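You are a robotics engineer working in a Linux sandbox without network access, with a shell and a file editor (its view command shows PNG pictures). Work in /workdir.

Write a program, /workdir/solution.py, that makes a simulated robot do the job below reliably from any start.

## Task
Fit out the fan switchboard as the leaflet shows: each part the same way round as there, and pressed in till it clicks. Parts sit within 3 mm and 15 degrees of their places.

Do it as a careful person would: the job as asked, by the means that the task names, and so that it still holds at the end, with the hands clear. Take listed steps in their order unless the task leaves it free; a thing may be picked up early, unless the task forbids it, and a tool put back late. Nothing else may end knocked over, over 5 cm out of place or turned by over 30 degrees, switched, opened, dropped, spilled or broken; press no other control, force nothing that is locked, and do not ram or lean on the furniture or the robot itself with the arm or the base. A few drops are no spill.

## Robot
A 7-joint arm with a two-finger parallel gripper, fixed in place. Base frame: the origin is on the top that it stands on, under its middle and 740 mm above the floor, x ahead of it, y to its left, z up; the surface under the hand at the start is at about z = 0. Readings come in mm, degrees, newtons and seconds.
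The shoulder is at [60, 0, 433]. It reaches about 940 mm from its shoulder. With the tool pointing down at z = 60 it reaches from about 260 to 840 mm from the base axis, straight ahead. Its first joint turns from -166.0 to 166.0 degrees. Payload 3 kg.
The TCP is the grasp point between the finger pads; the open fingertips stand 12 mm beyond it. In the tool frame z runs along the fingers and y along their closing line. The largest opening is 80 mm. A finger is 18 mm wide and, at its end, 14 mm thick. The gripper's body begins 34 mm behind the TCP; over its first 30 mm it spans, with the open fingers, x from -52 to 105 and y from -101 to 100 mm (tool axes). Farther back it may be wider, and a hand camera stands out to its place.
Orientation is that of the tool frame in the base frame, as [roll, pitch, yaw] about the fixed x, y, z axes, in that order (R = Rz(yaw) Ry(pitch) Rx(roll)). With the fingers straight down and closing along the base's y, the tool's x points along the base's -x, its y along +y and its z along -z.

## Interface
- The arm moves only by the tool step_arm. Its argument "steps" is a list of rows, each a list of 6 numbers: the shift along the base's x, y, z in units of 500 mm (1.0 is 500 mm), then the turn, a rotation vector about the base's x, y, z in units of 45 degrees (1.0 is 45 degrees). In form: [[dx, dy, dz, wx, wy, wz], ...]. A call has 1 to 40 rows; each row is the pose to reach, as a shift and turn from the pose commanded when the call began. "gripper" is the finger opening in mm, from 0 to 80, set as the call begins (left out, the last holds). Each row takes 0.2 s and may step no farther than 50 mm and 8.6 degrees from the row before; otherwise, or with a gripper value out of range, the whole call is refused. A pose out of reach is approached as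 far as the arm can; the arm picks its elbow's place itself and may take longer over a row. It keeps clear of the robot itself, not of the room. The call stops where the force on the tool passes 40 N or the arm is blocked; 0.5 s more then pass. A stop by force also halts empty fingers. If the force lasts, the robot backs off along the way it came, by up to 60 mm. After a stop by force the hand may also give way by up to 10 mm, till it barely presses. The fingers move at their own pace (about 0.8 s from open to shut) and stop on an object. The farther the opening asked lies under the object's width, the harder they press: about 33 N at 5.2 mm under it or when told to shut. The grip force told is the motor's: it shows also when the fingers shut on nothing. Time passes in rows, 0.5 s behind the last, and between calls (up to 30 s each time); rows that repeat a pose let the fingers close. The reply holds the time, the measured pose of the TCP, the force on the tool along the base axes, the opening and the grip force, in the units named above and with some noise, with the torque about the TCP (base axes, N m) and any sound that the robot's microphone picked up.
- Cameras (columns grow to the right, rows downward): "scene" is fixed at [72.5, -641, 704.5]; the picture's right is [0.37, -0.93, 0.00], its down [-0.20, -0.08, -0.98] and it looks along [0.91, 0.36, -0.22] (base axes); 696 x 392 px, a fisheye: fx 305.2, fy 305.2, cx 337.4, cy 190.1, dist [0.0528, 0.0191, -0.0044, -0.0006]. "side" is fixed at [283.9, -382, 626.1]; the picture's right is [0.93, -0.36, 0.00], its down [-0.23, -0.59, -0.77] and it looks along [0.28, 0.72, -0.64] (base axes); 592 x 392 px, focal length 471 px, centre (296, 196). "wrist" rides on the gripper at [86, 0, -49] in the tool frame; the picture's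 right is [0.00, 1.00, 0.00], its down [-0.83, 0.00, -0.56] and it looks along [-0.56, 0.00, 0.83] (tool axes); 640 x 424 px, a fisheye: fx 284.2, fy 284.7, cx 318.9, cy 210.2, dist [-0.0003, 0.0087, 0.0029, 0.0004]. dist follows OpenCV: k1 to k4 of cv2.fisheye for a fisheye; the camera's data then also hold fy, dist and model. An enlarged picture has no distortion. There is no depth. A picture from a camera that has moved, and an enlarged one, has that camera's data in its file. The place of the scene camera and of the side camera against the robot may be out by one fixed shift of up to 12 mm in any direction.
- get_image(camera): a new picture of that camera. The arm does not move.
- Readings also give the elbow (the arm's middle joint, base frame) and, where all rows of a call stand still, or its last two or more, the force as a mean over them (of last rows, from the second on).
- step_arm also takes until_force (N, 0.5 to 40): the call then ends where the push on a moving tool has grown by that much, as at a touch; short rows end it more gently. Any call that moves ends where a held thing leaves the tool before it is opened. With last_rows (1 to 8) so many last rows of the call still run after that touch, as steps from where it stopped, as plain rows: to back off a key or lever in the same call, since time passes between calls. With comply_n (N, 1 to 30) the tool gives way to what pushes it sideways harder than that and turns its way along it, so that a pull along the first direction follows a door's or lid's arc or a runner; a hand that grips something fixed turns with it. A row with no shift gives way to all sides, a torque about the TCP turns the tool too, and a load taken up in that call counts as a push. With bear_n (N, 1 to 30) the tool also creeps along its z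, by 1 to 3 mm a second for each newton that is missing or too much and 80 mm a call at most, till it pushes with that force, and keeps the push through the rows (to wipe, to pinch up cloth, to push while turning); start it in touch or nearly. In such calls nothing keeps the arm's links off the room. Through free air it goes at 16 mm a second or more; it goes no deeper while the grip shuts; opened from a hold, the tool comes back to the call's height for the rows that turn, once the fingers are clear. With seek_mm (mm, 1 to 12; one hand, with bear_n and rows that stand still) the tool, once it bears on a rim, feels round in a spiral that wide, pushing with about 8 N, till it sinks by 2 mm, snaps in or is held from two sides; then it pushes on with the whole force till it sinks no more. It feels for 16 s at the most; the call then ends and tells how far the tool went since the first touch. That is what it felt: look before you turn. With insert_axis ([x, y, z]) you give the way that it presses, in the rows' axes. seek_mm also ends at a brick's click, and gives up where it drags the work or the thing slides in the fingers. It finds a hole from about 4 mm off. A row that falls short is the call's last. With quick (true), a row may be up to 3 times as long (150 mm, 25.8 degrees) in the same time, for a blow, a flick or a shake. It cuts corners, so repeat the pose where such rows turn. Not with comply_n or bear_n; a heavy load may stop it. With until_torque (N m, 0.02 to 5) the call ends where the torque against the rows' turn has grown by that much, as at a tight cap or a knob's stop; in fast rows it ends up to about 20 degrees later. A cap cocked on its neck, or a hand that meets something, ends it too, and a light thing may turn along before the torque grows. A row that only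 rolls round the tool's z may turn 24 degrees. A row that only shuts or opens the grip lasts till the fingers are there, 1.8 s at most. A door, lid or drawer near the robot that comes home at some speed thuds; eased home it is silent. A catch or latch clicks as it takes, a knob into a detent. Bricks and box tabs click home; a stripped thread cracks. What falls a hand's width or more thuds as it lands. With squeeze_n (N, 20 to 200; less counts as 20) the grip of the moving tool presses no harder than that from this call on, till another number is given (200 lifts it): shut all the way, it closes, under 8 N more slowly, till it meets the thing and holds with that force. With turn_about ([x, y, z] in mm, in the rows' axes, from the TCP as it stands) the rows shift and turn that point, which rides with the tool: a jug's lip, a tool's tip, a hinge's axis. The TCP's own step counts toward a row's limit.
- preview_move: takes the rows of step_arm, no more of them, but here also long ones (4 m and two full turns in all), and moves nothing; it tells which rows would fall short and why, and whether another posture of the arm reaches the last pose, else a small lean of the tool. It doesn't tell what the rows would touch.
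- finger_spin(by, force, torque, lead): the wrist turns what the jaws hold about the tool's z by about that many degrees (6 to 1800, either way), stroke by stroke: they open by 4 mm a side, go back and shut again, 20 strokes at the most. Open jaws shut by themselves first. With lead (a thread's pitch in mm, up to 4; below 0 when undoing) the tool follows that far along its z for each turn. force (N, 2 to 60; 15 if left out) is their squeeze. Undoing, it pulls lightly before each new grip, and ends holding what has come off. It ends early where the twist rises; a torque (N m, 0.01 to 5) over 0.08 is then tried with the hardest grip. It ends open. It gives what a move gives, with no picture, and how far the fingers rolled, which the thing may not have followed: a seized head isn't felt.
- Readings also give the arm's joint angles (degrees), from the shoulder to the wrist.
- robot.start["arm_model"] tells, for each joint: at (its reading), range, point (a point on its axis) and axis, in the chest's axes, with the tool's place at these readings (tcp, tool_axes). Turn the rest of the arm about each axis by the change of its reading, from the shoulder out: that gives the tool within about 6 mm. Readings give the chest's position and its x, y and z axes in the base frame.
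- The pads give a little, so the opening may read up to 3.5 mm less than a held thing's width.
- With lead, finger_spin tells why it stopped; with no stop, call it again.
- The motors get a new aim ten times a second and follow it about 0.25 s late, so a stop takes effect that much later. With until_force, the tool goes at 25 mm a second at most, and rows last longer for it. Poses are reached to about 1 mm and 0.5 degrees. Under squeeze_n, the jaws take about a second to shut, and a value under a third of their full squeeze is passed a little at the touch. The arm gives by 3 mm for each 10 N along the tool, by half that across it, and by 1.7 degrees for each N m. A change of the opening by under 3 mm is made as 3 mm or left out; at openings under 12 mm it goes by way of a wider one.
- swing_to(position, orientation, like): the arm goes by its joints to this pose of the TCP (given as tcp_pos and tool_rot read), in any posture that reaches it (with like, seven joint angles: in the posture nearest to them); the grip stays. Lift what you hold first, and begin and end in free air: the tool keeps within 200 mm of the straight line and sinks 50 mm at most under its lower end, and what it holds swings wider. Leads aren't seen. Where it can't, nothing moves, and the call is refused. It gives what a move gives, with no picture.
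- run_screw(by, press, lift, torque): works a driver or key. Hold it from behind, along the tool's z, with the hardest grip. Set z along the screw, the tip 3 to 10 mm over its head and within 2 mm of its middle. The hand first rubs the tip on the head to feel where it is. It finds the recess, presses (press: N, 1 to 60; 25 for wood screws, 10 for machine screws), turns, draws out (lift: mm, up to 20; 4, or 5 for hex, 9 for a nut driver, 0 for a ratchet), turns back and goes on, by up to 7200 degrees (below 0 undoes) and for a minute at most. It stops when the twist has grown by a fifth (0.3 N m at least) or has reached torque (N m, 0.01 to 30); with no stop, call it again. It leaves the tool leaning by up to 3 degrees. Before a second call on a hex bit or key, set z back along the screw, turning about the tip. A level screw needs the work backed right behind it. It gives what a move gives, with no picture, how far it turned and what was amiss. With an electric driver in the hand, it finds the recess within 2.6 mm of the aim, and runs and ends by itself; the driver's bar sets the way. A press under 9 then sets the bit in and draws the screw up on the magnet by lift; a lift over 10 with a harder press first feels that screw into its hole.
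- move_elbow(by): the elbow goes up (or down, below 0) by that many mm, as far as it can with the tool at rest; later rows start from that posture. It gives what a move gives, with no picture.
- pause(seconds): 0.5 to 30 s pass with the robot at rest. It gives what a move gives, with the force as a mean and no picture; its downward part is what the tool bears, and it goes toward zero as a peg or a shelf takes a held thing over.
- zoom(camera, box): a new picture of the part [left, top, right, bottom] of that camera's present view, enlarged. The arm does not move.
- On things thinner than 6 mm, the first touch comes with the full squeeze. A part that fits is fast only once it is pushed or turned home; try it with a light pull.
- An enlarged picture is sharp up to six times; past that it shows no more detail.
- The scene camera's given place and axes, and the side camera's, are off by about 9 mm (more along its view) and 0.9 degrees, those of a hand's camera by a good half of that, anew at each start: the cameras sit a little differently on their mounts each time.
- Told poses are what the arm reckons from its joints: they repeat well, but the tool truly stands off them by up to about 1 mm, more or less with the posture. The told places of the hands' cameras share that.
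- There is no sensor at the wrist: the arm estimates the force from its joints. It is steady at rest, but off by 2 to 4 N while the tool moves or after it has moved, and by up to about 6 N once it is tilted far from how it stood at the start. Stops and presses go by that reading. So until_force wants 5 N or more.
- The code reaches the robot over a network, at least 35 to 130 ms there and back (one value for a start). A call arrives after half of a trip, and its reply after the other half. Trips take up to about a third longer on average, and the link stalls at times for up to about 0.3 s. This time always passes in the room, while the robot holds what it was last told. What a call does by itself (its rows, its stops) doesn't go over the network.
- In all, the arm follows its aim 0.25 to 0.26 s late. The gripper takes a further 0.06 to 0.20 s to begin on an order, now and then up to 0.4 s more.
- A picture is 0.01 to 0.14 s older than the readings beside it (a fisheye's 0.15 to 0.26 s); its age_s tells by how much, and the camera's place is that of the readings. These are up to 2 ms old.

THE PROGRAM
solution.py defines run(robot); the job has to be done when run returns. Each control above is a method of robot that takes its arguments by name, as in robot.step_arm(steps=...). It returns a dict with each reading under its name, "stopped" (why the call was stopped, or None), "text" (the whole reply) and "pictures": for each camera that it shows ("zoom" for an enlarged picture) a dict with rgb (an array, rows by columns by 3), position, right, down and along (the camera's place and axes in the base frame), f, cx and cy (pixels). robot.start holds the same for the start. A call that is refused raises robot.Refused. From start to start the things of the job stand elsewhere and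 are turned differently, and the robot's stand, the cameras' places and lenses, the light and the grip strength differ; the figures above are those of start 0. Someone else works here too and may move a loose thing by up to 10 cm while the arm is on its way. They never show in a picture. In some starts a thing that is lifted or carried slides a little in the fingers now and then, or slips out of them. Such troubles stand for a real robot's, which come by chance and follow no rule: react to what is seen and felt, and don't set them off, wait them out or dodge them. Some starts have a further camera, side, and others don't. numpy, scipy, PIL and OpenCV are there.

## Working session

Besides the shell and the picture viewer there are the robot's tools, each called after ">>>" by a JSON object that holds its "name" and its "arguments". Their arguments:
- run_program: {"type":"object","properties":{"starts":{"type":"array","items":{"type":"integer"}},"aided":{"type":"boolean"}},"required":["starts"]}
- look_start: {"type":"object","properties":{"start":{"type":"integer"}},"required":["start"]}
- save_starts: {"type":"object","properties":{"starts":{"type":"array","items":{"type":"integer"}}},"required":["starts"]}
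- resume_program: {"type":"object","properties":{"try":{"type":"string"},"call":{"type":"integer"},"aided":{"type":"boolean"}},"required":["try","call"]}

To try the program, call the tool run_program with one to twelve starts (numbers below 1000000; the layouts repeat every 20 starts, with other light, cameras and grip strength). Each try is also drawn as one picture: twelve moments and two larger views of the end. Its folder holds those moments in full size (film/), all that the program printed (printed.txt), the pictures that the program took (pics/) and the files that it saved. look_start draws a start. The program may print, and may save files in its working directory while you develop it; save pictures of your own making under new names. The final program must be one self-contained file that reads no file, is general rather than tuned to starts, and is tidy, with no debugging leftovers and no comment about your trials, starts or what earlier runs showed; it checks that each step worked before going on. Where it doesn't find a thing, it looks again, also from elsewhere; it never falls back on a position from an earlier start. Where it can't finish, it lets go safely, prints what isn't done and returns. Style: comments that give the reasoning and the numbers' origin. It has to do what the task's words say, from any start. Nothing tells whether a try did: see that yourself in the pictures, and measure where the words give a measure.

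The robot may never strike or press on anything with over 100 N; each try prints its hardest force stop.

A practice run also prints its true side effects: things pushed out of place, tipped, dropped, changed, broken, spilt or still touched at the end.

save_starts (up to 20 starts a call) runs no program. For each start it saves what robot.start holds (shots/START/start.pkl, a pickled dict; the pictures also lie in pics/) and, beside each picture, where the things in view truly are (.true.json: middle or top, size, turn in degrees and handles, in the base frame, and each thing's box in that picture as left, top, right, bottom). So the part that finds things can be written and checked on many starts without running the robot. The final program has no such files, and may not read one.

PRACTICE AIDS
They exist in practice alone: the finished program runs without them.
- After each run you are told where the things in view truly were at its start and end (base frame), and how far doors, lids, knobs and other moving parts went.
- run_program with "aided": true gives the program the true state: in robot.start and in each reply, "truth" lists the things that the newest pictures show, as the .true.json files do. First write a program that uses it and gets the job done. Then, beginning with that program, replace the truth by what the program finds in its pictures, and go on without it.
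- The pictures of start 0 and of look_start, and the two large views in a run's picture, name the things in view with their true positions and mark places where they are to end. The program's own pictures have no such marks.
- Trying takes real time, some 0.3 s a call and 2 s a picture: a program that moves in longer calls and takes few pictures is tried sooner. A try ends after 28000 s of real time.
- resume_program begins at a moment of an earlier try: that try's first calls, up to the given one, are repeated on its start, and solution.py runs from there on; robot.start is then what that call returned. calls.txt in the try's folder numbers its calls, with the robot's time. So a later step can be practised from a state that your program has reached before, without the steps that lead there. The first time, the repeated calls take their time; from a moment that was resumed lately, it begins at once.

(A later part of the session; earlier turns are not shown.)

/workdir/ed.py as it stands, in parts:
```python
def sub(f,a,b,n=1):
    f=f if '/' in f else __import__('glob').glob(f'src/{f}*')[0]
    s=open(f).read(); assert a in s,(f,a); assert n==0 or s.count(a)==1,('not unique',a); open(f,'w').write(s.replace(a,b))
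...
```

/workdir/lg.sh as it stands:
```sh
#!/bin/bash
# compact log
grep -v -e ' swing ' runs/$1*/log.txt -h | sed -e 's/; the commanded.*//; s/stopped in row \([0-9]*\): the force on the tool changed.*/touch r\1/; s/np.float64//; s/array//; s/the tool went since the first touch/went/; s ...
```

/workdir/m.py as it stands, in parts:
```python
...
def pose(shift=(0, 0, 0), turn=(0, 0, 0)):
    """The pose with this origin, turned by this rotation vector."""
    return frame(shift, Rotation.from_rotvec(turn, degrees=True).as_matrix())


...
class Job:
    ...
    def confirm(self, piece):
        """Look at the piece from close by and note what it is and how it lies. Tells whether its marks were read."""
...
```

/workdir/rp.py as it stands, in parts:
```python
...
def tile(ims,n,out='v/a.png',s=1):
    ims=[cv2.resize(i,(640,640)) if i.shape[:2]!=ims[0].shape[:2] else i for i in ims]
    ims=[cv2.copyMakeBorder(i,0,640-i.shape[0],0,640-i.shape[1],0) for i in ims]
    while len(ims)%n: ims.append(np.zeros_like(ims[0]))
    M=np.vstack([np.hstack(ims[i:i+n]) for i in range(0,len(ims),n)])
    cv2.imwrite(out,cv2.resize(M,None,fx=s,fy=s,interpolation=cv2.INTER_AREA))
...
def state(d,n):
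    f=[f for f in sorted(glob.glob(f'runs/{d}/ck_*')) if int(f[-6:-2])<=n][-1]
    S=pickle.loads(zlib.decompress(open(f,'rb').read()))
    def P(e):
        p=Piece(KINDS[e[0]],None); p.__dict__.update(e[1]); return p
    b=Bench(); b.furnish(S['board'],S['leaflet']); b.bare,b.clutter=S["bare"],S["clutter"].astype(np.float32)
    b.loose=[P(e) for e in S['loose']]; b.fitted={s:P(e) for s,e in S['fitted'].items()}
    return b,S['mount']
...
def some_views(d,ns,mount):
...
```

>>> {"name": "run_program", "arguments": {"starts": [4000,4025,4048,4071,4092,4113,4134,4156,4163,4183,4202,4227]}}

```text
start 4000: the program ran to its end; ended at 1378 s after 807 calls; force stops 0; side effects: none; picture: runs/041_start4000/film.png
truly, at the start (base frame, mm): white switch module middle [760.0, 284.0, 11.0], turned 22.0 degrees; white switch module middle [659.0, 405.0, 11.0], turned 156.0 degrees; white switch module middle [649.0, 39.0, 11.0], turned -114.0 degrees; white switch module middle [732.0, 375.0, 11.0], turned -154.0 degrees; red indicator module middle [446.0, 306.0, 11.0], turned -159.0 degrees; ivory fuse holder middle [816.0, 334.0, 11.0], turned 32.0 degrees; cream fan regulator middle [413.0, -14.0, 20.0], turned -43.0 degrees; grey dimmer module middle [728.0, 116.0, 11.0], turned 25.0 degrees; white socket module middle [392.0, 219.0, 15.0], turned 48.0 degrees; green fuse carrier middle [564.0, 355.0, 8.0], turned 138.0 degrees; blue regulator knob middle [275.0, 173.0, 8.0], turned 148.0 degrees; black dimmer knob middle [391.0, 45.0, 8.0], turned 174.0 degrees; fan switchboard middle [554.0, 153.0, 23.0], turned -135.0 degrees
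truly, at the end (base frame, mm): white switch module middle [589.0, 140.0, 42.0], turned -135.0 degrees; white switch module middle [611.0, 161.0, 42.0], turned -135.0 degrees; white switch module middle [632.0, 182.0, 42.0], turned -135.0 degrees; white switch module middle [568.0, 118.0, 42.0], turned -135.0 degrees; red indicator module middle [547.0, 97.0, 41.0], turned -135.0 degrees; ivory fuse holder middle [526.0, 76.0, 39.0], turned -135.0 degrees; cream fan regulator middle [573.0, 224.0, 44.0], turned -135.0 degrees; grey dimmer module middle [528.0, 180.0, 44.0], turned 46.0 degrees; white socket module middle [483.0, 135.0, 39.0], turned -135.0 degrees; green fuse carrier middle [526.0, 76.0, 57.0], turned 45.0 degrees; blue regulator knob middle [573.0, 224.0, 63.0], turned -134.0 degrees; black dimmer knob middle [528.0, 180.0, 63.0], turned 12.0 degrees; fan switchboard middle [553.0, 154.0, 23.0], turned -135.0 degrees
Step 10: the arm stopped in row 14: the held thing left the tool.
Step 11: the arm stopped in row 12: the held thing left the tool.
Step 11: the black dimmer knob does not go in.
All parts are fitted.
calls 807 cpu 67

start 4025: the program ran to its end; ended at 1236 s after 722 calls; force stops 0; side effects: none; picture: runs/041_start4025/film.png
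truly, at the start (base frame, mm): white switch module middle [755.0, 381.0, 11.0], turned -102.0 degrees; white switch module middle [674.0, 145.0, 11.0], turned -154.0 degrees; white switch module middle [409.0, 346.0, 11.0], turned 93.0 degrees; white switch module middle [535.0, 5.0, 11.0], turned 123.0 degrees; red indicator module middle [490.0, 367.0, 11.0], turned 155.0 degrees; ivory fuse holder middle [627.0, 272.0, 11.0], turned 86.0 degrees; cream fan regulator middle [293.0, -41.0, 20.0], turned 53.0 degrees; grey dimmer module middle [234.0, 195.0, 11.0], turned 93.0 degrees; white socket module middle [185.0, 38.0, 15.0], turned -87.0 degrees; green fuse carrier middle [382.0, 263.0, 8.0], turned -35.0 degrees; blue regulator knob middle [281.0, 88.0, 8.0], turned 5.0 degrees; black dimmer knob middle [219.0, -86.0, 8.0], turned 83.0 degrees; fan switchboard middle [483.0, 153.0, 23.0], turned -135.0 degrees
truly, at the end (base frame, mm): white switch module middle [498.0, 116.0, 42.0], turned -135.0 degrees; white switch module middle [519.0, 137.0, 42.0], turned -134.0 degrees; white switch module middle [540.0, 158.0, 42.0], turned -135.0 degrees; white switch module middle [562.0, 179.0, 42.0], turned -135.0 degrees; red indicator module middle [477.0, 95.0, 41.0], turned 45.0 degrees; ivory fuse holder middle [456.0, 73.0, 39.0], turned -135.0 degrees; cream fan regulator middle [502.0, 222.0, 44.0], turned -135.0 degrees; grey dimmer module middle [457.0, 178.0, 44.0], turned -134.0 degrees; white socket module middle [413.0, 133.0, 39.0], turned -135.0 degrees; green fuse carrier middle [455.0, 74.0, 57.0], turned 45.0 degrees; blue regulator knob middle [502.0, 222.0, 63.0], turned -136.0 degrees; black dimmer knob middle [457.0, 178.0, 63.0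], turned 96.0 degrees; fan switchboard middle [483.0, 152.0, 23.0], turned -135.0 degrees; leaflet middle [694.0, -58.0, 133.0], turned -135.0 degrees
All parts are fitted.
calls 722 cpu 77

start 4048: the program ran to its end; ended at 1230 s after 745 calls; force stops 1, the hardest at 40 N; side effects: none; picture: runs/041_start4048/film.png
truly, at the start (base frame, mm): white switch module middle [660.0, -230.0, 11.0], turned 5.0 degrees; white switch module middle [426.0, -155.0, 11.0], turned 57.0 degrees; white switch module middle [244.0, -171.0, 11.0], turned -108.0 degrees; white switch module middle [502.0, -439.0, 11.0], turned -55.0 degrees; red indicator module middle [692.0, -386.0, 11.0], turned 76.0 degrees; ivory fuse holder middle [534.0, -359.0, 11.0], turned 34.0 degrees; cream fan regulator middle [8.0, -225.0, 20.0], turned 8.0 degrees; grey dimmer module middle [393.0, -432.0, 11.0], turned 33.0 degrees; white socket module middle [137.0, -366.0, 15.0], turned 154.0 degrees; green fuse carrier middle [646.0, -295.0, 8.0], turned -78.0 degrees; blue regulator knob middle [34.0, -428.0, 8.0], turned -19.0 degrees; black dimmer knob middle [62.0, -265.0, 8.0], turned 104.0 degrees; leaflet middle [350.0, -582.0, 133.0], turned 180.0 degrees; fan switchboard middle [350.0, -283.0, 23.0], turned 180.0 degrees; red scrap tray middle [-115.0, -253.0, 12.0], turned 180.0 degrees
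truly, at the end (base frame, mm): white switch module middle [334.0, -319.0, 42.0], turned -180.0 degrees; white switch module middle [394.0, -319.0, 42.0], turned -180.0 degrees; white switch module middle [424.0, -319.0, 42.0], turned -179.0 degrees; white switch module middle [364.0, -319.0, 42.0], turned 180.0 degrees; red indicator module middle [304.0, -319.0, 41.0], turned 0.0 degrees; ivory fuse holder middle [274.0, -319.0, 39.0], turned 180.0 degrees; cream fan regulator middle [412.0, -247.0, 44.0], turned -180.0 degrees; grey dimmer module middle [349.0, -247.0, 44.0], turned 0.0 degrees; white socket module middle [286.0, -247.0, 39.0], turned -180.0 degrees; green fuse carrier middle [274.0, -320.0, 57.0], turned 0.0 degrees; blue regulator knob middle [412.0, -247.0, 63.0], turned 179.0 degrees; black dimmer knob middle [349.0, -247.0, 63.0], turned -48.0 degrees; fan switchboard middle [349.0, -283.0, 23.0], turned -180.0 degrees; leaflet middle [350.0, -582.0, 133.0], turned 180.0 degrees
Step 6: the part in view is the cream fan regulator.
Step 9: the grey dimmer is not where it was.
Step 11: there is no way to carry the part on.
All parts are fitted.
calls 745 cpu 82

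start 4071: the program ran to its end; ended at 1223 s after 719 calls; force stops 0; side effects: none; picture: runs/041_start4071/film.png
truly, at the start (base frame, mm): white switch module middle [619.0, 353.0, 11.0], turned -139.0 degrees; white switch module middle [370.0, 268.0, 11.0], turned 65.0 degrees; white switch module middle [759.0, 445.0, 11.0], turned -107.0 degrees; white switch module middle [430.0, 415.0, 11.0], turned 36.0 degrees; red indicator module middle [663.0, 238.0, 11.0], turned -139.0 degrees; ivory fuse holder middle [659.0, 449.0, 11.0], turned -114.0 degrees; cream fan regulator middle [394.0, -70.0, 20.0], turned -137.0 degrees; grey dimmer module middle [530.0, 30.0, 12.0], turned 121.0 degrees; white socket module middle [269.0, -156.0, 15.0], turned -169.0 degrees; green fuse carrier middle [741.0, 322.0, 8.0], turned -95.0 degrees; blue regulator knob middle [212.0, -16.0, 8.0], turned -118.0 degrees; black dimmer knob middle [401.0, 10.0, 8.0], turned -24.0 degrees; leaflet middle [610.0, -104.0, 133.0], turned -136.0 degrees; fan switchboard middle [483.0, 153.0, 23.0], turned -135.0 degrees
truly, at the end (base frame, mm): white switch module middle [519.0, 137.0, 42.0], turned -135.0 degrees; white switch module middle [561.0, 180.0, 42.0], turned -135.0 degrees; white switch module middle [498.0, 116.0, 42.0], turned -135.0 degrees; white switch module middle [540.0, 159.0, 42.0], turned -135.0 degrees; red indicator module middle [477.0, 95.0, 41.0], turned -135.0 degrees; ivory fuse holder middle [456.0, 73.0, 39.0], turned -135.0 degrees; cream fan regulator middle [502.0, 222.0, 44.0], turned -135.0 degrees; grey dimmer module middle [458.0, 177.0, 44.0], turned 45.0 degrees; white socket module middle [413.0,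 133.0, 39.0], turned -135.0 degrees; green fuse carrier middle [455.0, 74.0, 57.0], turned -135.0 degrees; blue regulator knob middle [502.0, 222.0, 63.0], turned -137.0 degrees; black dimmer knob middle [458.0, 177.0, 63.0], turned -69.0 degrees; fan switchboard middle [483.0, 152.0, 23.0], turned -135.0 degrees; leaflet middle [610.0, -104.0, 133.0], turned -136.0 degrees
All parts are fitted.
calls 719 cpu 68

start 4092: the program ran to its end; ended at 1129 s after 666 calls; force stops 0; side effects: none; picture: runs/041_start4092/film.png
truly, at the start (base frame, mm): white switch module middle [790.0, -257.0, 11.0], turned 145.0 degrees; white switch module middle [497.0, -75.0, 11.0], turned 100.0 degrees; white switch module middle [279.0, -368.0, 11.0], turned -138.0 degrees; white switch module middle [666.0, -134.0, 11.0], turned -178.0 degrees; red indicator module middle [659.0, -42.0, 11.0], turned 31.0 degrees; ivory fuse holder middle [684.0, -260.0, 11.0], turned -158.0 degrees; cream fan regulator middle [124.0, -408.0, 20.0], turned -146.0 degrees; grey dimmer module middle [129.0, -255.0, 11.0], turned -73.0 degrees; white socket module middle [238.0, -275.0, 15.0], turned 157.0 degrees; green fuse carrier middle [502.0, -379.0, 8.0], turned -99.0 degrees; blue regulator knob middle [394.0, -374.0, 8.0], turned -130.0 degrees; black dimmer knob middle [353.0, -80.0, 8.0], turned -8.0 degrees; fan switchboard middle [450.0, -233.0, 23.0], turned 180.0 degrees
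truly, at the end (base frame, mm): white switch module middle [435.0, -268.0, 42.0], turned -180.0 degrees; white switch module middle [495.0, -268.0, 42.0], turned -180.0 degrees; white switch module middle [525.0, -268.0, 42.0], turned 180.0 degrees; white switch module middle [465.0, -268.0, 42.0], turned -180.0 degrees; red indicator module middle [405.0, -268.0, 41.0], turned 0.0 degrees; ivory fuse holder middle [375.0, -268.0, 39.0], turned -180.0 degrees; cream fan regulator middle [513.0, -196.0, 44.0], turned 180.0 degrees; grey dimmer module middle [450.0, -196.0, 44.0], turned 1.0 degrees; white socket module middle [387.0, -196.0, 39.0], turned 180.0 degrees; green fuse carrier middle [375.0, -268.0, 57.0], turned 1.0 degrees; blue regulator knob middle [513.0, -196.0, 63.0], turned -179.0 degrees; black dimmer knob middle [450.0, -196.0, 63.0], turned -8.0 degrees; fan switchboard middle [450.0, -232.0, 23.0], turned 180.0 degrees; leaflet middle [426.0, -522.0, 133.0], turned -178.0 degrees
All parts are fitted.
calls 666 cpu 60

start 4113: the program ran to its end; ended at 1377 s after 840 calls; force stops 1, the hardest at 40 N; side effects: none; picture: runs/041_start4113/film.png
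truly, at the start (base frame, mm): white switch module middle [376.0, 313.0, 11.0], turned -173.0 degrees; white switch module middle [776.0, 221.0, 11.0], turned -175.0 degrees; white switch module middle [604.0, -1.0, 11.0], turned -157.0 degrees; white switch module middle [583.0, 268.0, 11.0], turned -40.0 degrees; red indicator module middle [713.0, 136.0, 11.0], turned 24.0 degrees; ivory fuse holder middle [844.0, 107.0, 11.0], turned -49.0 degrees; cream fan regulator middle [542.0, -82.0, 20.0], turned -146.0 degrees; grey dimmer module middle [380.0, -128.0, 11.0], turned 111.0 degrees; white socket module middle [669.0, 56.0, 15.0], turned -72.0 degrees; green fuse carrier middle [479.0, 263.0, 8.0], turned 93.0 degrees; blue regulator knob middle [223.0, -38.0, 8.0], turned 59.0 degrees; black dimmer knob middle [442.0, -149.0, 8.0], turned 139.0 degrees; leaflet middle [694.0, -128.0, 133.0], turned -135.0 degrees; fan switchboard middle [483.0, 83.0, 23.0], turned -135.0 degrees
truly, at the end (base frame, mm): white switch module middle [561.0, 109.0, 42.0], turned -135.0 degrees; white switch module middle [497.0, 46.0, 42.0], turned -135.0 degrees; white switch module middle [540.0, 88.0, 42.0], turned -135.0 degrees; white switch module middle [519.0, 67.0, 42.0], turned -135.0 degrees; red indicator module middle [476.0, 25.0, 41.0], turned 45.0 degrees; ivory fuse holder middle [455.0, 4.0, 39.0], turned 45.0 degrees; cream fan regulator middle [502.0, 152.0, 44.0], turned -135.0 degrees; grey dimmer module middle [457.0, 107.0, 44.0], turned -135.0 degrees; white socket module middle [413.0, 63.0, 39.0], turned -135.0 degrees; green fuse carrier middle [455.0, 4.0, 57.0], turned -136.0 degrees; blue regulator knob middle [502.0, 152.0, 63.0], turned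 -136.0 degrees; black dimmer knob middle [457.0, 107.0, 63.0], turned -144.0 degrees; fan switchboard middle [483.0, 82.0, 23.0], turned -135.0 degrees; leaflet middle [694.0, -128.0, 133.0], turned -135.0 degrees
Step 1: the white switch is not where it was.
Step 3: the arm stopped in row 17: the held thing left the tool.
Step 7: the arm stopped in row 10: the held thing left the tool.
Step 9: the arm stopped in row 21: the held thing left the tool.
Step 10: the arm stopped in row 8: the held thing left the tool.
All parts are fitted.
calls 840 cpu 82

start 4134: the program ran to its end; ended at 1023 s after 608 calls; force stops 0; side effects: none; picture: runs/041_start4134/film.png
truly, at the start (base frame, mm): white switch module middle [712.0, 280.0, 11.0], turned -66.0 degrees; white switch module middle [663.0, 124.0, 11.0], turned -96.0 degrees; white switch module middle [715.0, 182.0, 11.0], turned -10.0 degrees; white switch module middle [500.0, 237.0, 11.0], turned -26.0 degrees; red indicator module middle [617.0, 194.0, 11.0], turned -159.0 degrees; ivory fuse holder middle [564.0, 273.0, 11.0], turned 21.0 degrees; cream fan regulator middle [261.0, -32.0, 20.0], turned 159.0 degrees; grey dimmer module middle [363.0, 224.0, 11.0], turned 60.0 degrees; white socket module middle [527.0, -82.0, 15.0], turned 180.0 degrees; green fuse carrier middle [440.0, 204.0, 8.0], turned -94.0 degrees; blue regulator knob middle [441.0, -183.0, 8.0], turned 43.0 degrees; black dimmer knob middle [288.0, 135.0, 8.0], turned -177.0 degrees; fan switchboard middle [448.0, 47.0, 23.0], turned -135.0 degrees; leaflet middle [646.0, -168.0, 133.0], turned -135.0 degrees
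truly, at the end (base frame, mm): white switch module middle [462.0, 12.0, 42.0], turned -135.0 degrees; white switch module middle [505.0, 55.0, 42.0], turned -135.0 degrees; white switch module middle [483.0, 34.0, 42.0], turned -135.0 degrees; white switch module middle [526.0, 76.0, 42.0], turned -135.0 degrees; red indicator module middle [441.0, -9.0, 41.0], turned 45.0 degrees; ivory fuse holder middle [420.0, -30.0, 39.0], turned 45.0 degrees; cream fan regulator middle [466.0, 118.0, 44.0], turned -135.0 degrees; grey dimmer module middle [422.0, 74.0, 44.0], turned -135.0 degrees; white socket module middle [377.0, 29.0, 39.0], turned -135.0 degrees; green fuse carrier middle [420.0, -30.0, 57.0], turned 45.0 degrees; blue regulator knob middle [466.0, 118.0, 63.0], turned -135.0 degrees; black dimmer knob middle [422.0, 74.0, 63.0], turned 77.0 degrees; fan switchboard middle [447.0, 48.0, 23.0], turned -135.0 degrees; leaflet middle [646.0, -168.0, 133.0], turned -135.0 degrees
All parts are fitted.
calls 608 cpu 53

start 4156: the program ran to its end; ended at 1219 s after 691 calls; force stops 0; side effects: none; picture: runs/041_start4156/film.png
truly, at the start (base frame, mm): white switch module middle [520.0, 374.0, 11.0], turned 11.0 degrees; white switch module middle [271.0, 214.0, 11.0], turned -117.0 degrees; white switch module middle [411.0, -64.0, 11.0], turned -85.0 degrees; white switch module middle [719.0, 319.0, 11.0], turned 138.0 degrees; red indicator module middle [781.0, 155.0, 11.0], turned 136.0 degrees; ivory fuse holder middle [606.0, 360.0, 11.0], turned 75.0 degrees; cream fan regulator middle [290.0, 5.0, 20.0], turned -88.0 degrees; grey dimmer module middle [301.0, -177.0, 11.0], turned 74.0 degrees; white socket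 module middle [231.0, 59.0, 15.0], turned -14.0 degrees; green fuse carrier middle [630.0, 86.0, 8.0], turned 107.0 degrees; blue regulator knob middle [257.0, -84.0, 8.0], turned -67.0 degrees; black dimmer knob middle [318.0, 175.0, 8.0], turned 7.0 degrees; fan switchboard middle [448.0, 118.0, 23.0], turned -135.0 degrees; leaflet middle [644.0, -93.0, 133.0], turned -136.0 degrees
truly, at the end (base frame, mm): white switch module middle [483.0, 102.0, 42.0], turned -135.0 degrees; white switch module middle [504.0, 123.0, 42.0], turned -135.0 degrees; white switch module middle [526.0, 145.0, 42.0], turned -135.0 degrees; white switch module middle [462.0, 81.0, 42.0], turned -135.0 degrees; red indicator module middle [441.0, 60.0, 41.0], turned 45.0 degrees; ivory fuse holder middle [419.0, 39.0, 39.0], turned 46.0 degrees; cream fan regulator middle [466.0, 187.0, 44.0], turned -136.0 degrees; grey dimmer module middle [422.0, 143.0, 44.0], turned 46.0 degrees; white socket module middle [377.0, 98.0, 39.0], turned -135.0 degrees; green fuse carrier middle [419.0, 39.0, 57.0], turned -135.0 degrees; blue regulator knob middle [466.0, 187.0, 63.0], turned -137.0 degrees; black dimmer knob middle [422.0, 143.0, 63.0], turned -98.0 degrees; fan switchboard middle [447.0, 117.0, 23.0], turned -135.0 degrees; leaflet middle [644.0, -93.0, 133.0], turned -136.0 degrees
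Step 1: the white switch is not where it was.
All parts are fitted.
calls 691 cpu 64

start 4163: the program ran to its end; ended at 1261 s after 758 calls; force stops 0; side effects: none; picture: runs/041_start4163/film.png
truly, at the start (base frame, mm): white switch module middle [363.0, 641.0, 11.0], turned 94.0 degrees; white switch module middle [50.0, 580.0, 11.0], turned -164.0 degrees; white switch module middle [375.0, 696.0, 11.0], turned -87.0 degrees; white switch module middle [238.0, 728.0, 11.0], turned 144.0 degrees; red indicator module middle [487.0, 710.0, 11.0], turned 26.0 degrees; ivory fuse holder middle [271.0, 611.0, 11.0], turned 31.0 degrees; cream fan regulator middle [410.0, 311.0, 20.0], turned -18.0 degrees; grey dimmer module middle [137.0, 391.0, 11.0], turned -24.0 degrees; white socket module middle [327.0, 269.0, 15.0], turned -120.0 degrees; green fuse carrier middle [158.0, 794.0, 8.0], turned 34.0 degrees; blue regulator knob middle [153.0, 257.0, 8.0], turned 77.0 degrees; black dimmer knob middle [176.0, 91.0, 8.0], turned -70.0 degrees; leaflet middle [567.0, 397.0, 133.0], turned -94.0 degrees; fan switchboard middle [283.0, 450.0, 23.0], turned -90.0 degrees
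truly, at the end (base frame, mm): white switch module middle [318.0, 494.0, 42.0], turned -90.0 degrees; white switch module middle [318.0, 524.0, 42.0], turned -89.0 degrees; white switch module middle [319.0, 434.0, 42.0], turned -90.0 degrees; white switch module middle [318.0, 464.0, 42.0], turned -89.0 degrees; red indicator module middle [319.0, 404.0, 41.0], turned 91.0 degrees; ivory fuse holder middle [319.0, 374.0, 39.0], turned 90.0 degrees; cream fan regulator middle [246.0, 512.0, 44.0], turned -90.0 degrees; grey dimmer module middle [246.0, 449.0, 44.0], turned 90.0 degrees; white socket module middle [247.0, 386.0, 39.0], turned -90.0 degrees; green fuse carrier middle [319.0, 374.0, 57.0], turned 90.0 degrees; blue regulator knob middle [246.0, 512.0, 63.0], turned -92.0 degrees; black dimmer knob middle [246.0, 449.0, 63.0], turned -9.0 degrees; fan switchboard middle [283.0, 449.0, 23.0], turned -90.0 degrees; leaflet middle [567.0, 397.0, 133.0], turned -94.0 degrees
All parts are fitted.
calls 758 cpu 81

start 4183: the program ran to its end; ended at 1296 s after 790 calls; force stops 0; side effects: none; picture: runs/041_start4183/film.png
truly, at the start (base frame, mm): white switch module middle [363.0, 641.0, 11.0], turned 94.0 degrees; white switch module middle [50.0, 580.0, 11.0], turned -164.0 degrees; white switch module middle [375.0, 696.0, 11.0], turned -87.0 degrees; white switch module middle [238.0, 728.0, 11.0], turned 144.0 degrees; red indicator module middle [487.0, 710.0, 11.0], turned 26.0 degrees; ivory fuse holder middle [271.0, 611.0, 11.0], turned 31.0 degrees; cream fan regulator middle [410.0, 311.0, 20.0], turned -18.0 degrees; grey dimmer module middle [137.0, 391.0, 11.0], turned -24.0 degrees; white socket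 module middle [327.0, 269.0, 15.0], turned -120.0 degrees; green fuse carrier middle [158.0, 794.0, 8.0], turned 34.0 degrees; blue regulator knob middle [153.0, 257.0, 8.0], turned 77.0 degrees; black dimmer knob middle [176.0, 91.0, 8.0], turned -70.0 degrees; fan switchboard middle [283.0, 450.0, 23.0], turned -90.0 degrees
truly, at the end (base frame, mm): white switch module middle [319.0, 494.0, 42.0], turned -90.0 degrees; white switch module middle [319.0, 524.0, 42.0], turned -90.0 degrees; white switch module middle [319.0, 434.0, 42.0], turned -90.0 degrees; white switch module middle [319.0, 464.0, 42.0], turned -89.0 degrees; red indicator module middle [319.0, 404.0, 41.0], turned 90.0 degrees; ivory fuse holder middle [319.0, 374.0, 39.0], turned 90.0 degrees; cream fan regulator middle [247.0, 512.0, 44.0], turned -90.0 degrees; grey dimmer module middle [247.0, 449.0, 44.0], turned -90.0 degrees; white socket module middle [247.0, 386.0, 39.0], turned -90.0 degrees; green fuse carrier middle [319.0, 374.0, 57.0], turned 90.0 degrees; blue regulator knob middle [247.0, 512.0, 63.0], turned -90.0 degrees; black dimmer knob middle [247.0, 449.0, 63.0], turned -71.0 degrees; fan switchboard middle [283.0, 449.0, 23.0], turned -90.0 degrees; leaflet middle [567.0, 397.0, 133.0], turned -94.0 degrees
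Step 2: something is in the way on the table.
Step 10: the arm stopped in row 6: the held thing left the tool.
All parts are fitted.
calls 790 cpu 79

start 4202: the program ran to its end; ended at 1164 s after 698 calls; force stops 0; side effects: none; picture: runs/041_start4202/film.png
truly, at the start (base frame, mm): white switch module middle [723.0, 190.0, 11.0], turned -72.0 degrees; white switch module middle [802.0, 325.0, 11.0], turned -152.0 degrees; white switch module middle [510.0, 350.0, 11.0], turned 82.0 degrees; white switch module middle [398.0, 321.0, 11.0], turned -132.0 degrees; red indicator module middle [361.0, 241.0, 11.0], turned 121.0 degrees; ivory fuse holder middle [629.0, 340.0, 11.0], turned -68.0 degrees; cream fan regulator middle [286.0, 120.0, 20.0], turned -92.0 degrees; grey dimmer module middle [285.0, -79.0, 11.0], turned 64.0 degrees; white socket module middle [313.0, 30.0, 15.0], turned 144.0 degrees; green fuse carrier middle [455.0, 430.0, 8.0], turned 107.0 degrees; blue regulator knob middle [212.0, 75.0, 8.0], turned 36.0 degrees; black dimmer knob middle [421.0, -25.0, 8.0], turned 16.0 degrees
truly, at the end (base frame, mm): white switch module middle [519.0, 137.0, 42.0], turned -135.0 degrees; white switch module middle [498.0, 116.0, 42.0], turned -134.0 degrees; white switch module middle [540.0, 159.0, 42.0], turned -135.0 degrees; white switch module middle [561.0, 180.0, 42.0], turned -135.0 degrees; red indicator module middle [477.0, 95.0, 41.0], turned 46.0 degrees; ivory fuse holder middle [456.0, 74.0, 39.0], turned -135.0 degrees; cream fan regulator middle [502.0, 222.0, 44.0], turned -135.0 degrees; grey dimmer module middle [458.0, 178.0, 44.0], turned 46.0 degrees; white socket module middle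 [413.0, 133.0, 39.0], turned -135.0 degrees; green fuse carrier middle [455.0, 73.0, 58.0], turned -135.0 degrees; blue regulator knob middle [502.0, 222.0, 63.0], turned -135.0 degrees; black dimmer knob middle [458.0, 178.0, 63.0], turned 94.0 degrees; fan switchboard middle [483.0, 152.0, 23.0], turned -135.0 degrees; leaflet middle [592.0, -75.0, 133.0], turned -130.0 degrees
All parts are fitted.
calls 698 cpu 67

start 4227: the program ran to its end; ended at 1245 s after 753 calls; force stops 0; side effects: none; picture: runs/041_start4227/film.png
truly, at the start (base frame, mm): white switch module middle [717.0, 198.0, 11.0], turned -178.0 degrees; white switch module middle [353.0, 388.0, 11.0], turned -166.0 degrees; white switch module middle [822.0, 365.0, 11.0], turned -78.0 degrees; white switch module middle [516.0, 382.0, 11.0], turned 43.0 degrees; red indicator module middle [338.0, 266.0, 11.0], turned -104.0 degrees; ivory fuse holder middle [688.0, 357.0, 11.0], turned 78.0 degrees; cream fan regulator middle [505.0, -9.0, 20.0], turned 107.0 degrees; grey dimmer module middle [293.0, -19.0, 11.0], turned 141.0 degrees; white socket module middle [412.0, 43.0, 15.0], turned 125.0 degrees; green fuse carrier middle [492.0, 455.0, 8.0], turned 151.0 degrees; blue regulator knob middle [284.0, 145.0, 8.0], turned 87.0 degrees; black dimmer knob middle [211.0, 189.0, 8.0], turned 94.0 degrees; fan switchboard middle [518.0, 189.0, 23.0], turned -135.0 degrees; leaflet middle [736.0, -17.0, 133.0], turned -136.0 degrees
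truly, at the end (base frame, mm): white switch module middle [554.0, 174.0, 42.0], turned -134.0 degrees; white switch module middle [596.0, 217.0, 42.0], turned -134.0 degrees; white switch module middle [533.0, 153.0, 42.0], turned -134.0 degrees; white switch module middle [575.0, 196.0, 42.0], turned -134.0 degrees; red indicator module middle [512.0, 132.0, 41.0], turned 45.0 degrees; ivory fuse holder middle [491.0, 110.0, 39.0], turned -134.0 degrees; cream fan regulator middle [537.0, 259.0, 44.0], turned -135.0 degrees; grey dimmer module middle [492.0, 214.0, 44.0], turned 46.0 degrees; white socket module middle [448.0, 169.0, 39.0], turned -135.0 degrees; green fuse carrier middle [491.0, 110.0, 57.0], turned -134.0 degrees; blue regulator knob middle [537.0, 259.0, 63.0], turned -135.0 degrees; black dimmer knob middle [492.0, 214.0, 63.0], turned 47.0 degrees; fan switchboard middle [518.0, 189.0, 23.0], turned -135.0 degrees; leaflet middle [736.0, -17.0, 133.0], turned -136.0 degrees
Step 3: the arm stopped in row 9: the held thing left the tool.
Step 7: the arm stopped in row 16: the held thing left the tool.
Step 12: the arm stopped in row 9: the held thing left the tool.
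All parts are fitted.
calls 753 cpu 68
```

```bash
cd /workdir; ./lg.sh 041_start4000 170 | grep -A26 'step 10' | sed -n 1,40p | tail -32; echo ------; ./lg.sh 041_start4048 170 | grep -B4 -A7 -e 'SETBACK.*part in view' -e 'SETBACK.*no way'; echo -----; ./lg.sh 041_start4183 170 | grep -B5 -A8 'SETBACK.*in the way'
```

```text
 confirm 653 [ 8.6 -1.5 8.7] [-12.5 -89.1 0.9] [0.81, 1.0, 0.64]
 take 658 [ 25. 330. 18. 0. 0. -11.] w 18.0 reads 17.0 cost 0.0
 seat [-0.7 -0.3 0.1] [-0. -0.1 0.1] [0.96]
 line_up 662 in hand [0.7 0.2 1.5] [ 0. -0.2 -0. ] [0.84, 0.87] home [ 0.7 -0.4 36.2] [ 0.2 -0.2 0.1]
 call 664 t 1107.7 {'until_force': 8} [528.8, 178.1, 81.9] F [2.4, -1.1, 3.1] w 17.0 touch r3
 call 667 t 1119.4 {'bear_n': 30, 'seek_mm': 3} [528.4, 175.0, 80.6] F [1.6, -1.2, 1.5] w 17.2 went: [-0.4, -2.9, -1.3]|sank
 press 668 False [ 2.1 -1.9 -9.8] [ 0.9 -0.2 0.3] F [1.5, -1.2, 0.8]
 seat [-1. 1. 0.1] [-0. -0.1 0. ] [0.95]
 line_up 673 in hand [0.5 0.1 0.8] [ 0. -0.5 -0. ] [0.84, 0.87] home [ 1.5 0.7 35.7] [-0. 0.5 -0.1]
 call 675 t 1127.1 {'until_force': 8} [527.4, 178.1, 80.7] F [1.9, -2.6, 4.3] w 17.0 touch r3
 call 678 t 1146.2 {'bear_n': 30, 'seek_mm': 3} [528.7, 176.1, 80.3] F [1.3, 2.8, 7.7] w 17.0 went: [1.3, -2.2, -0.3]
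 press 679 False [ 2.5 -2.9 -10.2] [ 0.1 -0. 0.6] F [1.8, 1.7, 2.8]
 seat [-0.1 -0.9 -0. ] [-0. -0.1 0.1] [0.95]
 line_up 684 in hand [0.2 0.1 0.5] [ 0. -0.5 0. ] [0.86, 0.91] home [ 0.4 -0.8 35.8] [ 0.2 0.3 -0.1]
 call 686 t 1153.9 {'until_force': 8} [528.5, 176.6, 80.3] F [1.1, -1.5, 1.9] w 17.0 touch r3
 call 689 t 1173.0 {'bear_n': 30, 'seek_mm': 3} [528.4, 177.4, 78.7] F [-2.1, -5.8, 12.3] w 17.0 went: [-0.4, 0.5, -1.5]
 press 690 False [ 0.2 1.7 -9.2] [ 0.1 0.2 -0.5] F [1.3, -2.3, 2.0]
 SETBACK 691 in fit the black dimmer knob does not go in
PRINT Step 11: the black dimmer knob does not go in.
 put 706 [ 41. 445. 61. 0. -2. -180.]
 scan 714 [529. 178.] + [] - []
== 714 t1217 step 10 black dimmer knob [396. 292. 0.] up1.00 y-49
 confirm 718 [ 8.4 -0.6 8.8] [ -1.1 -89.9 1.2] [1.0, 0.76, 1.0]
 confirm 728 [ 0.4 0.3 -0.2] [ 0.1 -0.2 0. ] [0.95, 0.53, 0.7]
 take 733 [ 41. 452. 17. -0. 32. -180.] w 18.0 reads 17.0 cost 2.7
 call 741 t 1263.1 {'until_force': 8} [400.6, 296.2, 20.2] F [3.7, -2.6, 3.0] w 17.0 touch r8
 put 744 [ 41. 451. 66. 1. 50. 2.]
== 744 t1267 step 10 black dimmer knob [397. 292.8 0. ] up1.00 y131
 confirm 754 [ 0. 0.5 -0.1] [-0.1 0.1 1. ] [0.66, 0.75, 0.78]
 take 759 [ 41. 446. 18. 0. 0. -181.] w 18.0 reads 17.0 cost 0.0
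 seat [-0.6 -0.5 0.3] [-0. 0.1 -0.1] [0.92]
 line_up 769 in hand [-0.6 -0.2 -0. ] [-0. -0.1 0. ] [1.0, 1.0] home [-0.2 0.9 35.2] [ 0.3 -0.2 0.2]
------
 press 365 True [-0.7 0.3 0.6] [ 0.3 0.4 -0.1] F [-3.3, -1.7, -0.9]
 seat [ 0.9 -1.1 0.3] [ 0. 0. -0.] [0.86]
 verify 368 [-0.1 0.1 -0.1] [-0.2 -0.2 -0. ] [0.86, 0.97] clicked
== 368 t633 step 5 ivory fuse holder [ 9. -236.8 0. ] up1.00 y-172
 SETBACK 376 in confirm the part in view is the cream fan regulator
PRINT Step 6: the part in view is the cream fan regulator.
 scan 383 [ 10. -238.] + [] - []
== 383 t653 step 5 ivory fuse holder [ 546.5 -350.7 9.1] up0.12 y-56
 confirm 389 [ 0. -0.6 -0.4] [-0.1 -0.3 -0. ] [0.45, 0.85, 0.9]
 take 394 [-38. 591. 15. 0. 0. -72.] w 45.0 reads 45.1 cost 0.0
 put 403 [ -20. 563. 60. -0. -1. -180.]
== 403 t690 step 5 ivory fuse holder [ 566.6 -183.1 9.1] up0.12 y70
--
 confirm 662 [ 0.6 1. -0. ] [ 0. -0. 0.] [1.0, 0.76, 0.58]
 take 667 [-89. 265. 18. 0. 0. -29.] w 18.0 reads 17.4 cost 2.6
 PREVIEW 668 (row 1: joint 4 at its end (1 is at the shoulder); short by 6.0 mm and 0.0 degrees; another posture of the arm reaches the last pose)
 PREVIEW 669 (row 1: joint 4 at its end (1 is at the shoulder); short by 6.0 mm and 0.0 degrees; another posture of the arm reaches the last pose)
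 SETBACK 669 in carry there is no way to carry the part on
PRINT Step 11: there is no way to carry the part on.
 PREVIEW 673 (row 1: joint 1, 5, 6 at its end (1 is at the shoulder); short by 108.0 mm and 0.0 degrees; another posture of the arm reaches the last pose)
 PREVIEW 674 (row 1: joint 1, 5, 6 at its end (1 is at the shoulder); short by 108.0 mm and 0.0 degrees; another posture of the arm reaches the last pose)
 PREVIEW 675 (row 1: joint 1, 5, 6 at its end (1 is at the shoulder); short by 108.0 mm and 0.0 degrees; another posture of the arm reaches the last pose)
 put 681 [-78. 396. 64. 0. 0. -0.]
 scan 687 [ 62. -265.] + [] - []
== 687 t1136 step 10 black dimmer knob [ 140. -388. 0.] up1.00 y72
-----
 verify 127 [-0.1 0. 0. ] [-0. 0. -0.1] [0.99, 0.91] clicked
== 127 t217 step 1 white switch [361.7 658.5 9.2] up0.11 y-176
 confirm 131 [ 0.1 -0.3 -0.2] [-0.1 -0.3 0. ] [0.92, 0.77, 0.91]
 take 136 [ 64. 703. 15. 0. 0. -30.] w 45.0 reads 44.8 cost 0.0
 call 146 t 249.6 {'until_force': 8} [75.9, 583.2, 29.3] F [1.3, 2.6, -0.2] w 44.0 touch r6
 SETBACK 147 in put_down something is in the way on the table
PRINT Step 2: something is in the way on the table.
 call 154 t 258.7 {'until_force': 8} [75.6, 583.6, 29.0] F [0.0, 1.8, 1.8] w 44.0 touch r7
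 SETBACK 155 in put_down something is in the way on the table
 call 156 t 260.8 {'until_force': 8} [76.5, 583.5, 28.8] F [2.1, -0.4, 0.7] w 44.0 touch r3
 scan 166 [ 76. 583.] + ['white switch [ 76. 574. 11.] up0.1'] - []
== 166 t277 step 1 white switch [ 76. 559.5 9.1] up0.12 y-2
 confirm 172 [-0.1 -0.8 0.1] [-0.2 -0.2 -0.1] [0.9, 0.99, 0.89]
 take 177 [ 88. 586. 16. 0. 30. -179.] w 45.0 reads 44.8 cost 1.0
 put 185 [ 89. 511. 73. -26. 46. -30.]
== 185 t308 step 1 white switch [ 68. 508. 0.] up1.00 y-151
 confirm 191 [-1.2 0.5 -0.1] [-0.1 0.6 -0.5] [0.96, 0.97, 0.8]
```

```bash
cd /workdir; ./lg.sh 041_start4000 170 | grep -B8 'confirm 653'; cat > e57.py <<'E'
from rp import *
b,mount=state('041_start4000',660)
V=some_views('041_start4000',[653,662,718,728,754,769],mount)
ims=[(255*(v.picture['rgb'][:,:,::-1]/255.)**(1/1.6)).astype(np.uint8) for v in V.values()]
tile(ims,3,s=.65)
E
python e57.py; grep -n "def read_ends" -A32 src/s3_vision.py; grep -n "^def locate(" -A48 src/s3_vision.py
```

```text
== 626 t1046 step 10 black dimmer knob [391.7 45.8 0.1] up1.00 y90
 confirm 635 [-0.1 -0.5 -0.3] [-0.1 0.1 0. ] [1.0, 0.59, 0.76]
 take 640 [ 8. 335. 18. 0. 0. 8.] w 18.0 reads 17.0 cost 0.0
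 call 642 t 1075.9 {} [424.6, 168.4, 91.0] F [2.3, -0.6, 1.2] w 13.1 stopped in row 12: the held thing left the tool
 SETBACK 642 in travel the arm stopped in row 12: the held thing left the tool
PRINT Step 11: the arm stopped in row 12: the held thing left the tool.
 scan 649 [425. 168.] + ['black dimmer knob [357. 142. 9.] up-0.0'] - []
== 649 t1085 step 10 black dimmer knob [350.3 138.2 8.9] up-0.00 y117
 confirm 653 [ 8.6 -1.5 8.7] [-12.5 -89.1 0.9] [0.81, 1.0, 0.64]
295:def read_ends(view, kind, T):
296-    """A knob's pose with its foot, which has the bore, at the right end; unchanged if neither end is in plain view."""
297-    foot_in_view = T if (view.eye - T[:3, 3]) @ T[:3, 2] < 0 else kind.flipped(T)
298-    ring = heading(np.arange(0, 360, 30))
299-    points = apply(foot_in_view, np.array([1.5 * ring, 6.5 * ring]))
300-    if unit(foot_in_view[:3, 3] - view.eye) @ foot_in_view[:3, 2] < 0.3 or not view.sees(points).all():
301-        return T
302-    # In log brightness the bore lies 0.4 or more under the ring round it; a face is even to within 0.05.
303-    middle, around = np.median(view.shades(points)[..., 0], 1)
304-    return foot_in_view if around - middle > 0.2 else kind.flipped(foot_in_view)
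305-
306-
307-def settle(view, kind, T, blockers):
308-    """Fit a resting part's edges. It may lean a little more or less than its model, on a cleat for one."""
309-    spin = 0 if kind.round and abs(T[2, 2]) > 0.9 else 10
310-    return fit_edges(view, kind.solids, T, (4, 4, 0.7, 1, 1, spin), pose(apply(T, kind.middle)), blockers)
311-
312-
313-def locate(view, kinds, spot, reach, blockers=(), expected=None):
314-    """The part, of one of these kinds, that rests within reach of the spot: its kind and pose, or None.
315-
316-    Every way of lying is painted at every heading and slid over the colours; the best few are then
317-    judged by their edges as well.
318-    """
319-    area = Patch(view, spot + 12 * Z, 1.25, blockers, ('table',) if spot[2] < 20 else ('table', 'wood'))
320-    guesses = []
321-    for kind in kinds:
322-        if area.shows(kind.solids[:2][-1].colour, reach + kind.radius):
323-            for down in kind.downs:
324-                standing = abs(down[2]) > 0.999
325-                if kind.round:
326-                    # A knob's colours hardly tell which way it lies, so it gets a guess for every 60 degrees.
327-                    sectors = [[0]] if standing else np.arange(0, 180, 15).reshape(3, -1)
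313:def locate(view, kinds, spot, reach, blockers=(), expected=None):
314-    """The part, of one of these kinds, that rests within reach of the spot: its kind and pose, or None.
315-
316-    Every way of lying is painted at every heading and slid over the colours; the best few are then
317-    judged by their edges as well.
318-    """
319-    area = Patch(view, spot + 12 * Z, 1.25, blockers, ('table',) if spot[2] < 20 else ('table', 'wood'))
320-    guesses = []
321-    for kind in kinds:
322-        if area.shows(kind.solids[:2][-1].colour, reach + kind.radius):
323-            for down in kind.downs:
324-                standing = abs(down[2]) > 0.999
325-                if kind.round:
326-                    # A knob's colours hardly tell which way it lies, so it gets a guess for every 60 degrees.
327-                    sectors = [[0]] if standing else np.arange(0, 180, 15).reshape(3, -1)
328-                else:
329-                    sectors = [range(0, 180 if standing else 360, 15)]
330-                for yaws in sectors:
331-                    slid = (area.slide(kind.solids, kind.resting(down, spot, yaw), reach) for yaw in yaws)
332-                    guesses.append((*max(slid, key=lambda guess: guess[0]), kind))
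333-    guesses.sort(key=lambda guess: -guess[0])
334-    best, best_rating = None, 0
335-    for score, share, T, kind in guesses[:6]:
336-        if share > 0.3 and score > 0.7 * guesses[0][0]:
337-            # A switch's rocker slopes, so its edges differ from its twin's.
338-            twins = kind.twins(T) if kind is SWITCH else [T]
339-            T, support = max((settle(view, kind, twin, blockers) for twin in twins), key=lambda fit: fit[1])
340-            score, share, _ = area.slide(kind.solids, T, 0)
341-            # Parts seldom lie on their face, and in shade white passes for grey.
342-            rating = score * support * (0.8 if T[2, 2] < -0.5 else 1) * (1.25 if kind is expected else 1)
343-            # A part stands free; what runs on past the outline belongs to something larger.
344-            free = area.backdrop_shares(kind.solids, T)[1] > 0.55
345-            if free and share > 0.45 and support > 0.55 and rating > best_rating:
346-                best, best_rating = (kind, T), rating
347-    return best
348-
349-
350-def leanings(kind):
351-    """Poses about the part's middle, some 25 degrees apart, that cover every way in which it may lean."""
352-    rises = np.linspace(1, -1, 64)
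353-    axes = heading(np.arange(64) * 137.5) * np.sqrt(1 - rises ** 2)[:, None] + rises[:, None] * Z  # a sunflower spiral
354-    return [pose(turn=tipping(Z, axis)) @ pose(turn=spin * Z) @ pose(-kind.middle)
355-            for axis in axes for spin in range(0, kind.turns[1], 30)]
356-
357-
358-def locate_fallen(view, kind, spot, reach, blockers, scenery):
359-    """The pose of a part that may lean any way, on a rim, in a hole or on other parts; None if it is not seen.
360-
361-    Its middle is sought at about the spot's height. `scenery` lists the known things round it, as (solids, pose).
```

View /workdir/v/a.png

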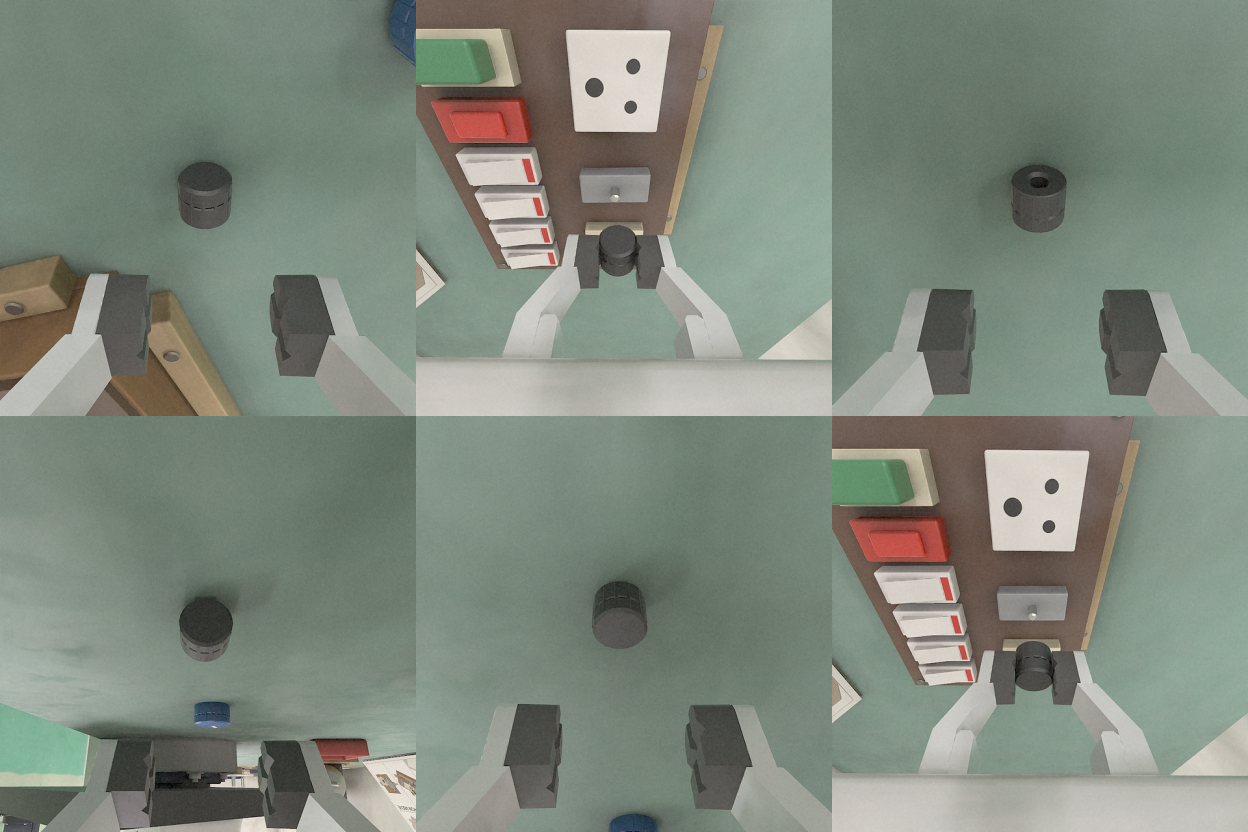

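```bash
cd /workdir; python - <<'E'
from ed import sub
sub('s7','''"""Look at the piece from close by and note what it is and how it lies. Tells whether its marks were read."""''',
'''"""Look at the piece from close by and note what it is and how it lies. Tells whether that is beyond doubt."""''')
sub('s7','''            piece.pose = marked
        return marked is not None
''','''            piece.pose = marked
        # Seen along its axis, a knob on its side has the outline of a standing one, so two looks must agree.
        return marked is not None and abs(piece.pose[:3, 2] @ expected[:3, 2]) > 0.7
''')
sub('s7','''seen = read = False''','''seen = sure = False''')
sub('s7''' ,'''== 'fit' and not read:''','''== 'fit' and not sure:''')
sub('s7','''f'the marks on the {piece.kind.name} cannot be read\'''','''f'it is not clear which way round the {piece.kind.name} is\'''')
sub('s7','''read = self.confirm(piece)''','''sure = self.confirm(piece)''')
E
./build.sh; awk 'length>120' m.py; grep -n "def read_marks" -A26 src/s3_vision.py; grep -n "def approach(" -A24 src/s7_job.py
```

```text
import 0.5
270:def read_marks(view, kind, T):
271-    """Of the poses that share this outline, the one that the part's marks show; None if they do not tell."""
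272-    if not kind.marks:
273-        return T
274-    if unit(view.eye - T[:3, 3]) @ T[:3, 2] < 0.2:
275-        return None
276-    spots = np.vstack([(mark.corners + 2 * mark.corners.mean(0)) / 3 for mark in kind.marks])
277-    twins = np.array([T @ pose(turn=turn * Z) for turn in kind.turns])
278-    points = apply(twins, spots)
279-    seen = view.sees(points)
280-    if seen.mean(1).min() < 0.5:
281-        return None
282-    strength = np.log(view.colours(points) + 8) @ MARK_WEIGHTS[kind.marks[0].colour]
283-    strength = (strength * seen).sum(1) / seen.sum(1)
284-    best = strength.argmax()
285-    rivals = abs(wrap(np.array(kind.turns) - kind.turns[best])) > 30
286-    if strength[best] - strength[rivals].max() < 0.3:
287-        return None
288-    if kind.round:
289-        # A pointer's own edges tell its way better than its place on the face does.
290-        pointer, _ = fit_edges(view, kind.marks, twins[best], (0.5, 0.5, 1, 0, 0, 15), twins[best])
291-        return frame(T[:3, 3], pointer[:3, :3])
292-    return twins[best]
293-
294-
295-def read_ends(view, kind, T):
296-    """A knob's pose with its foot, which has the bore, at the right end; unchanged if neither end is in plain view."""
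157:    def approach(self, piece, plan):
158-        """Hover over the piece for the best move that `plan` offers, till a look confirms that move."""
159-        seen = sure = False
160-        for _ in range(6):
161-            moves = plan()
162-            if not moves:
163-                break
164-            near = [move for move in moves if move.cost < moves[0].cost + 1 and self.hovers(move.hold)]
165-            if near and seen:
166-                if near[0].purpose == 'fit' and not sure:
167-                    self.bench.mishaps.append(near[0].hold.tool)
168-                    raise Setback(f'it is not clear which way round the {piece.kind.name} is')
169-                return [move for move in moves if move.hold is near[0].hold]
170-            holds = list(dict.fromkeys(move.hold for move in moves))[:3]
171-            seen = any(self.travel(raised(hold.tool, HOVER), [hold.tool], gripper=hold.opening) for hold in holds)
172-            if seen:
173-                # If this look fails, the next one is to come from another side.
174-                self.bench.mishaps.append(raised(self.arm.tool, -HOVER))
175-                sure = self.confirm(piece)
176-                self.bench.mishaps.pop()
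177-        return []
178-
179-    def hovers(self, hold):
180-        shift, turn = difference(self.arm.tool, raised(hold.tool, HOVER))
181-        return norm(shift) < 15 and norm(turn) < 16
```

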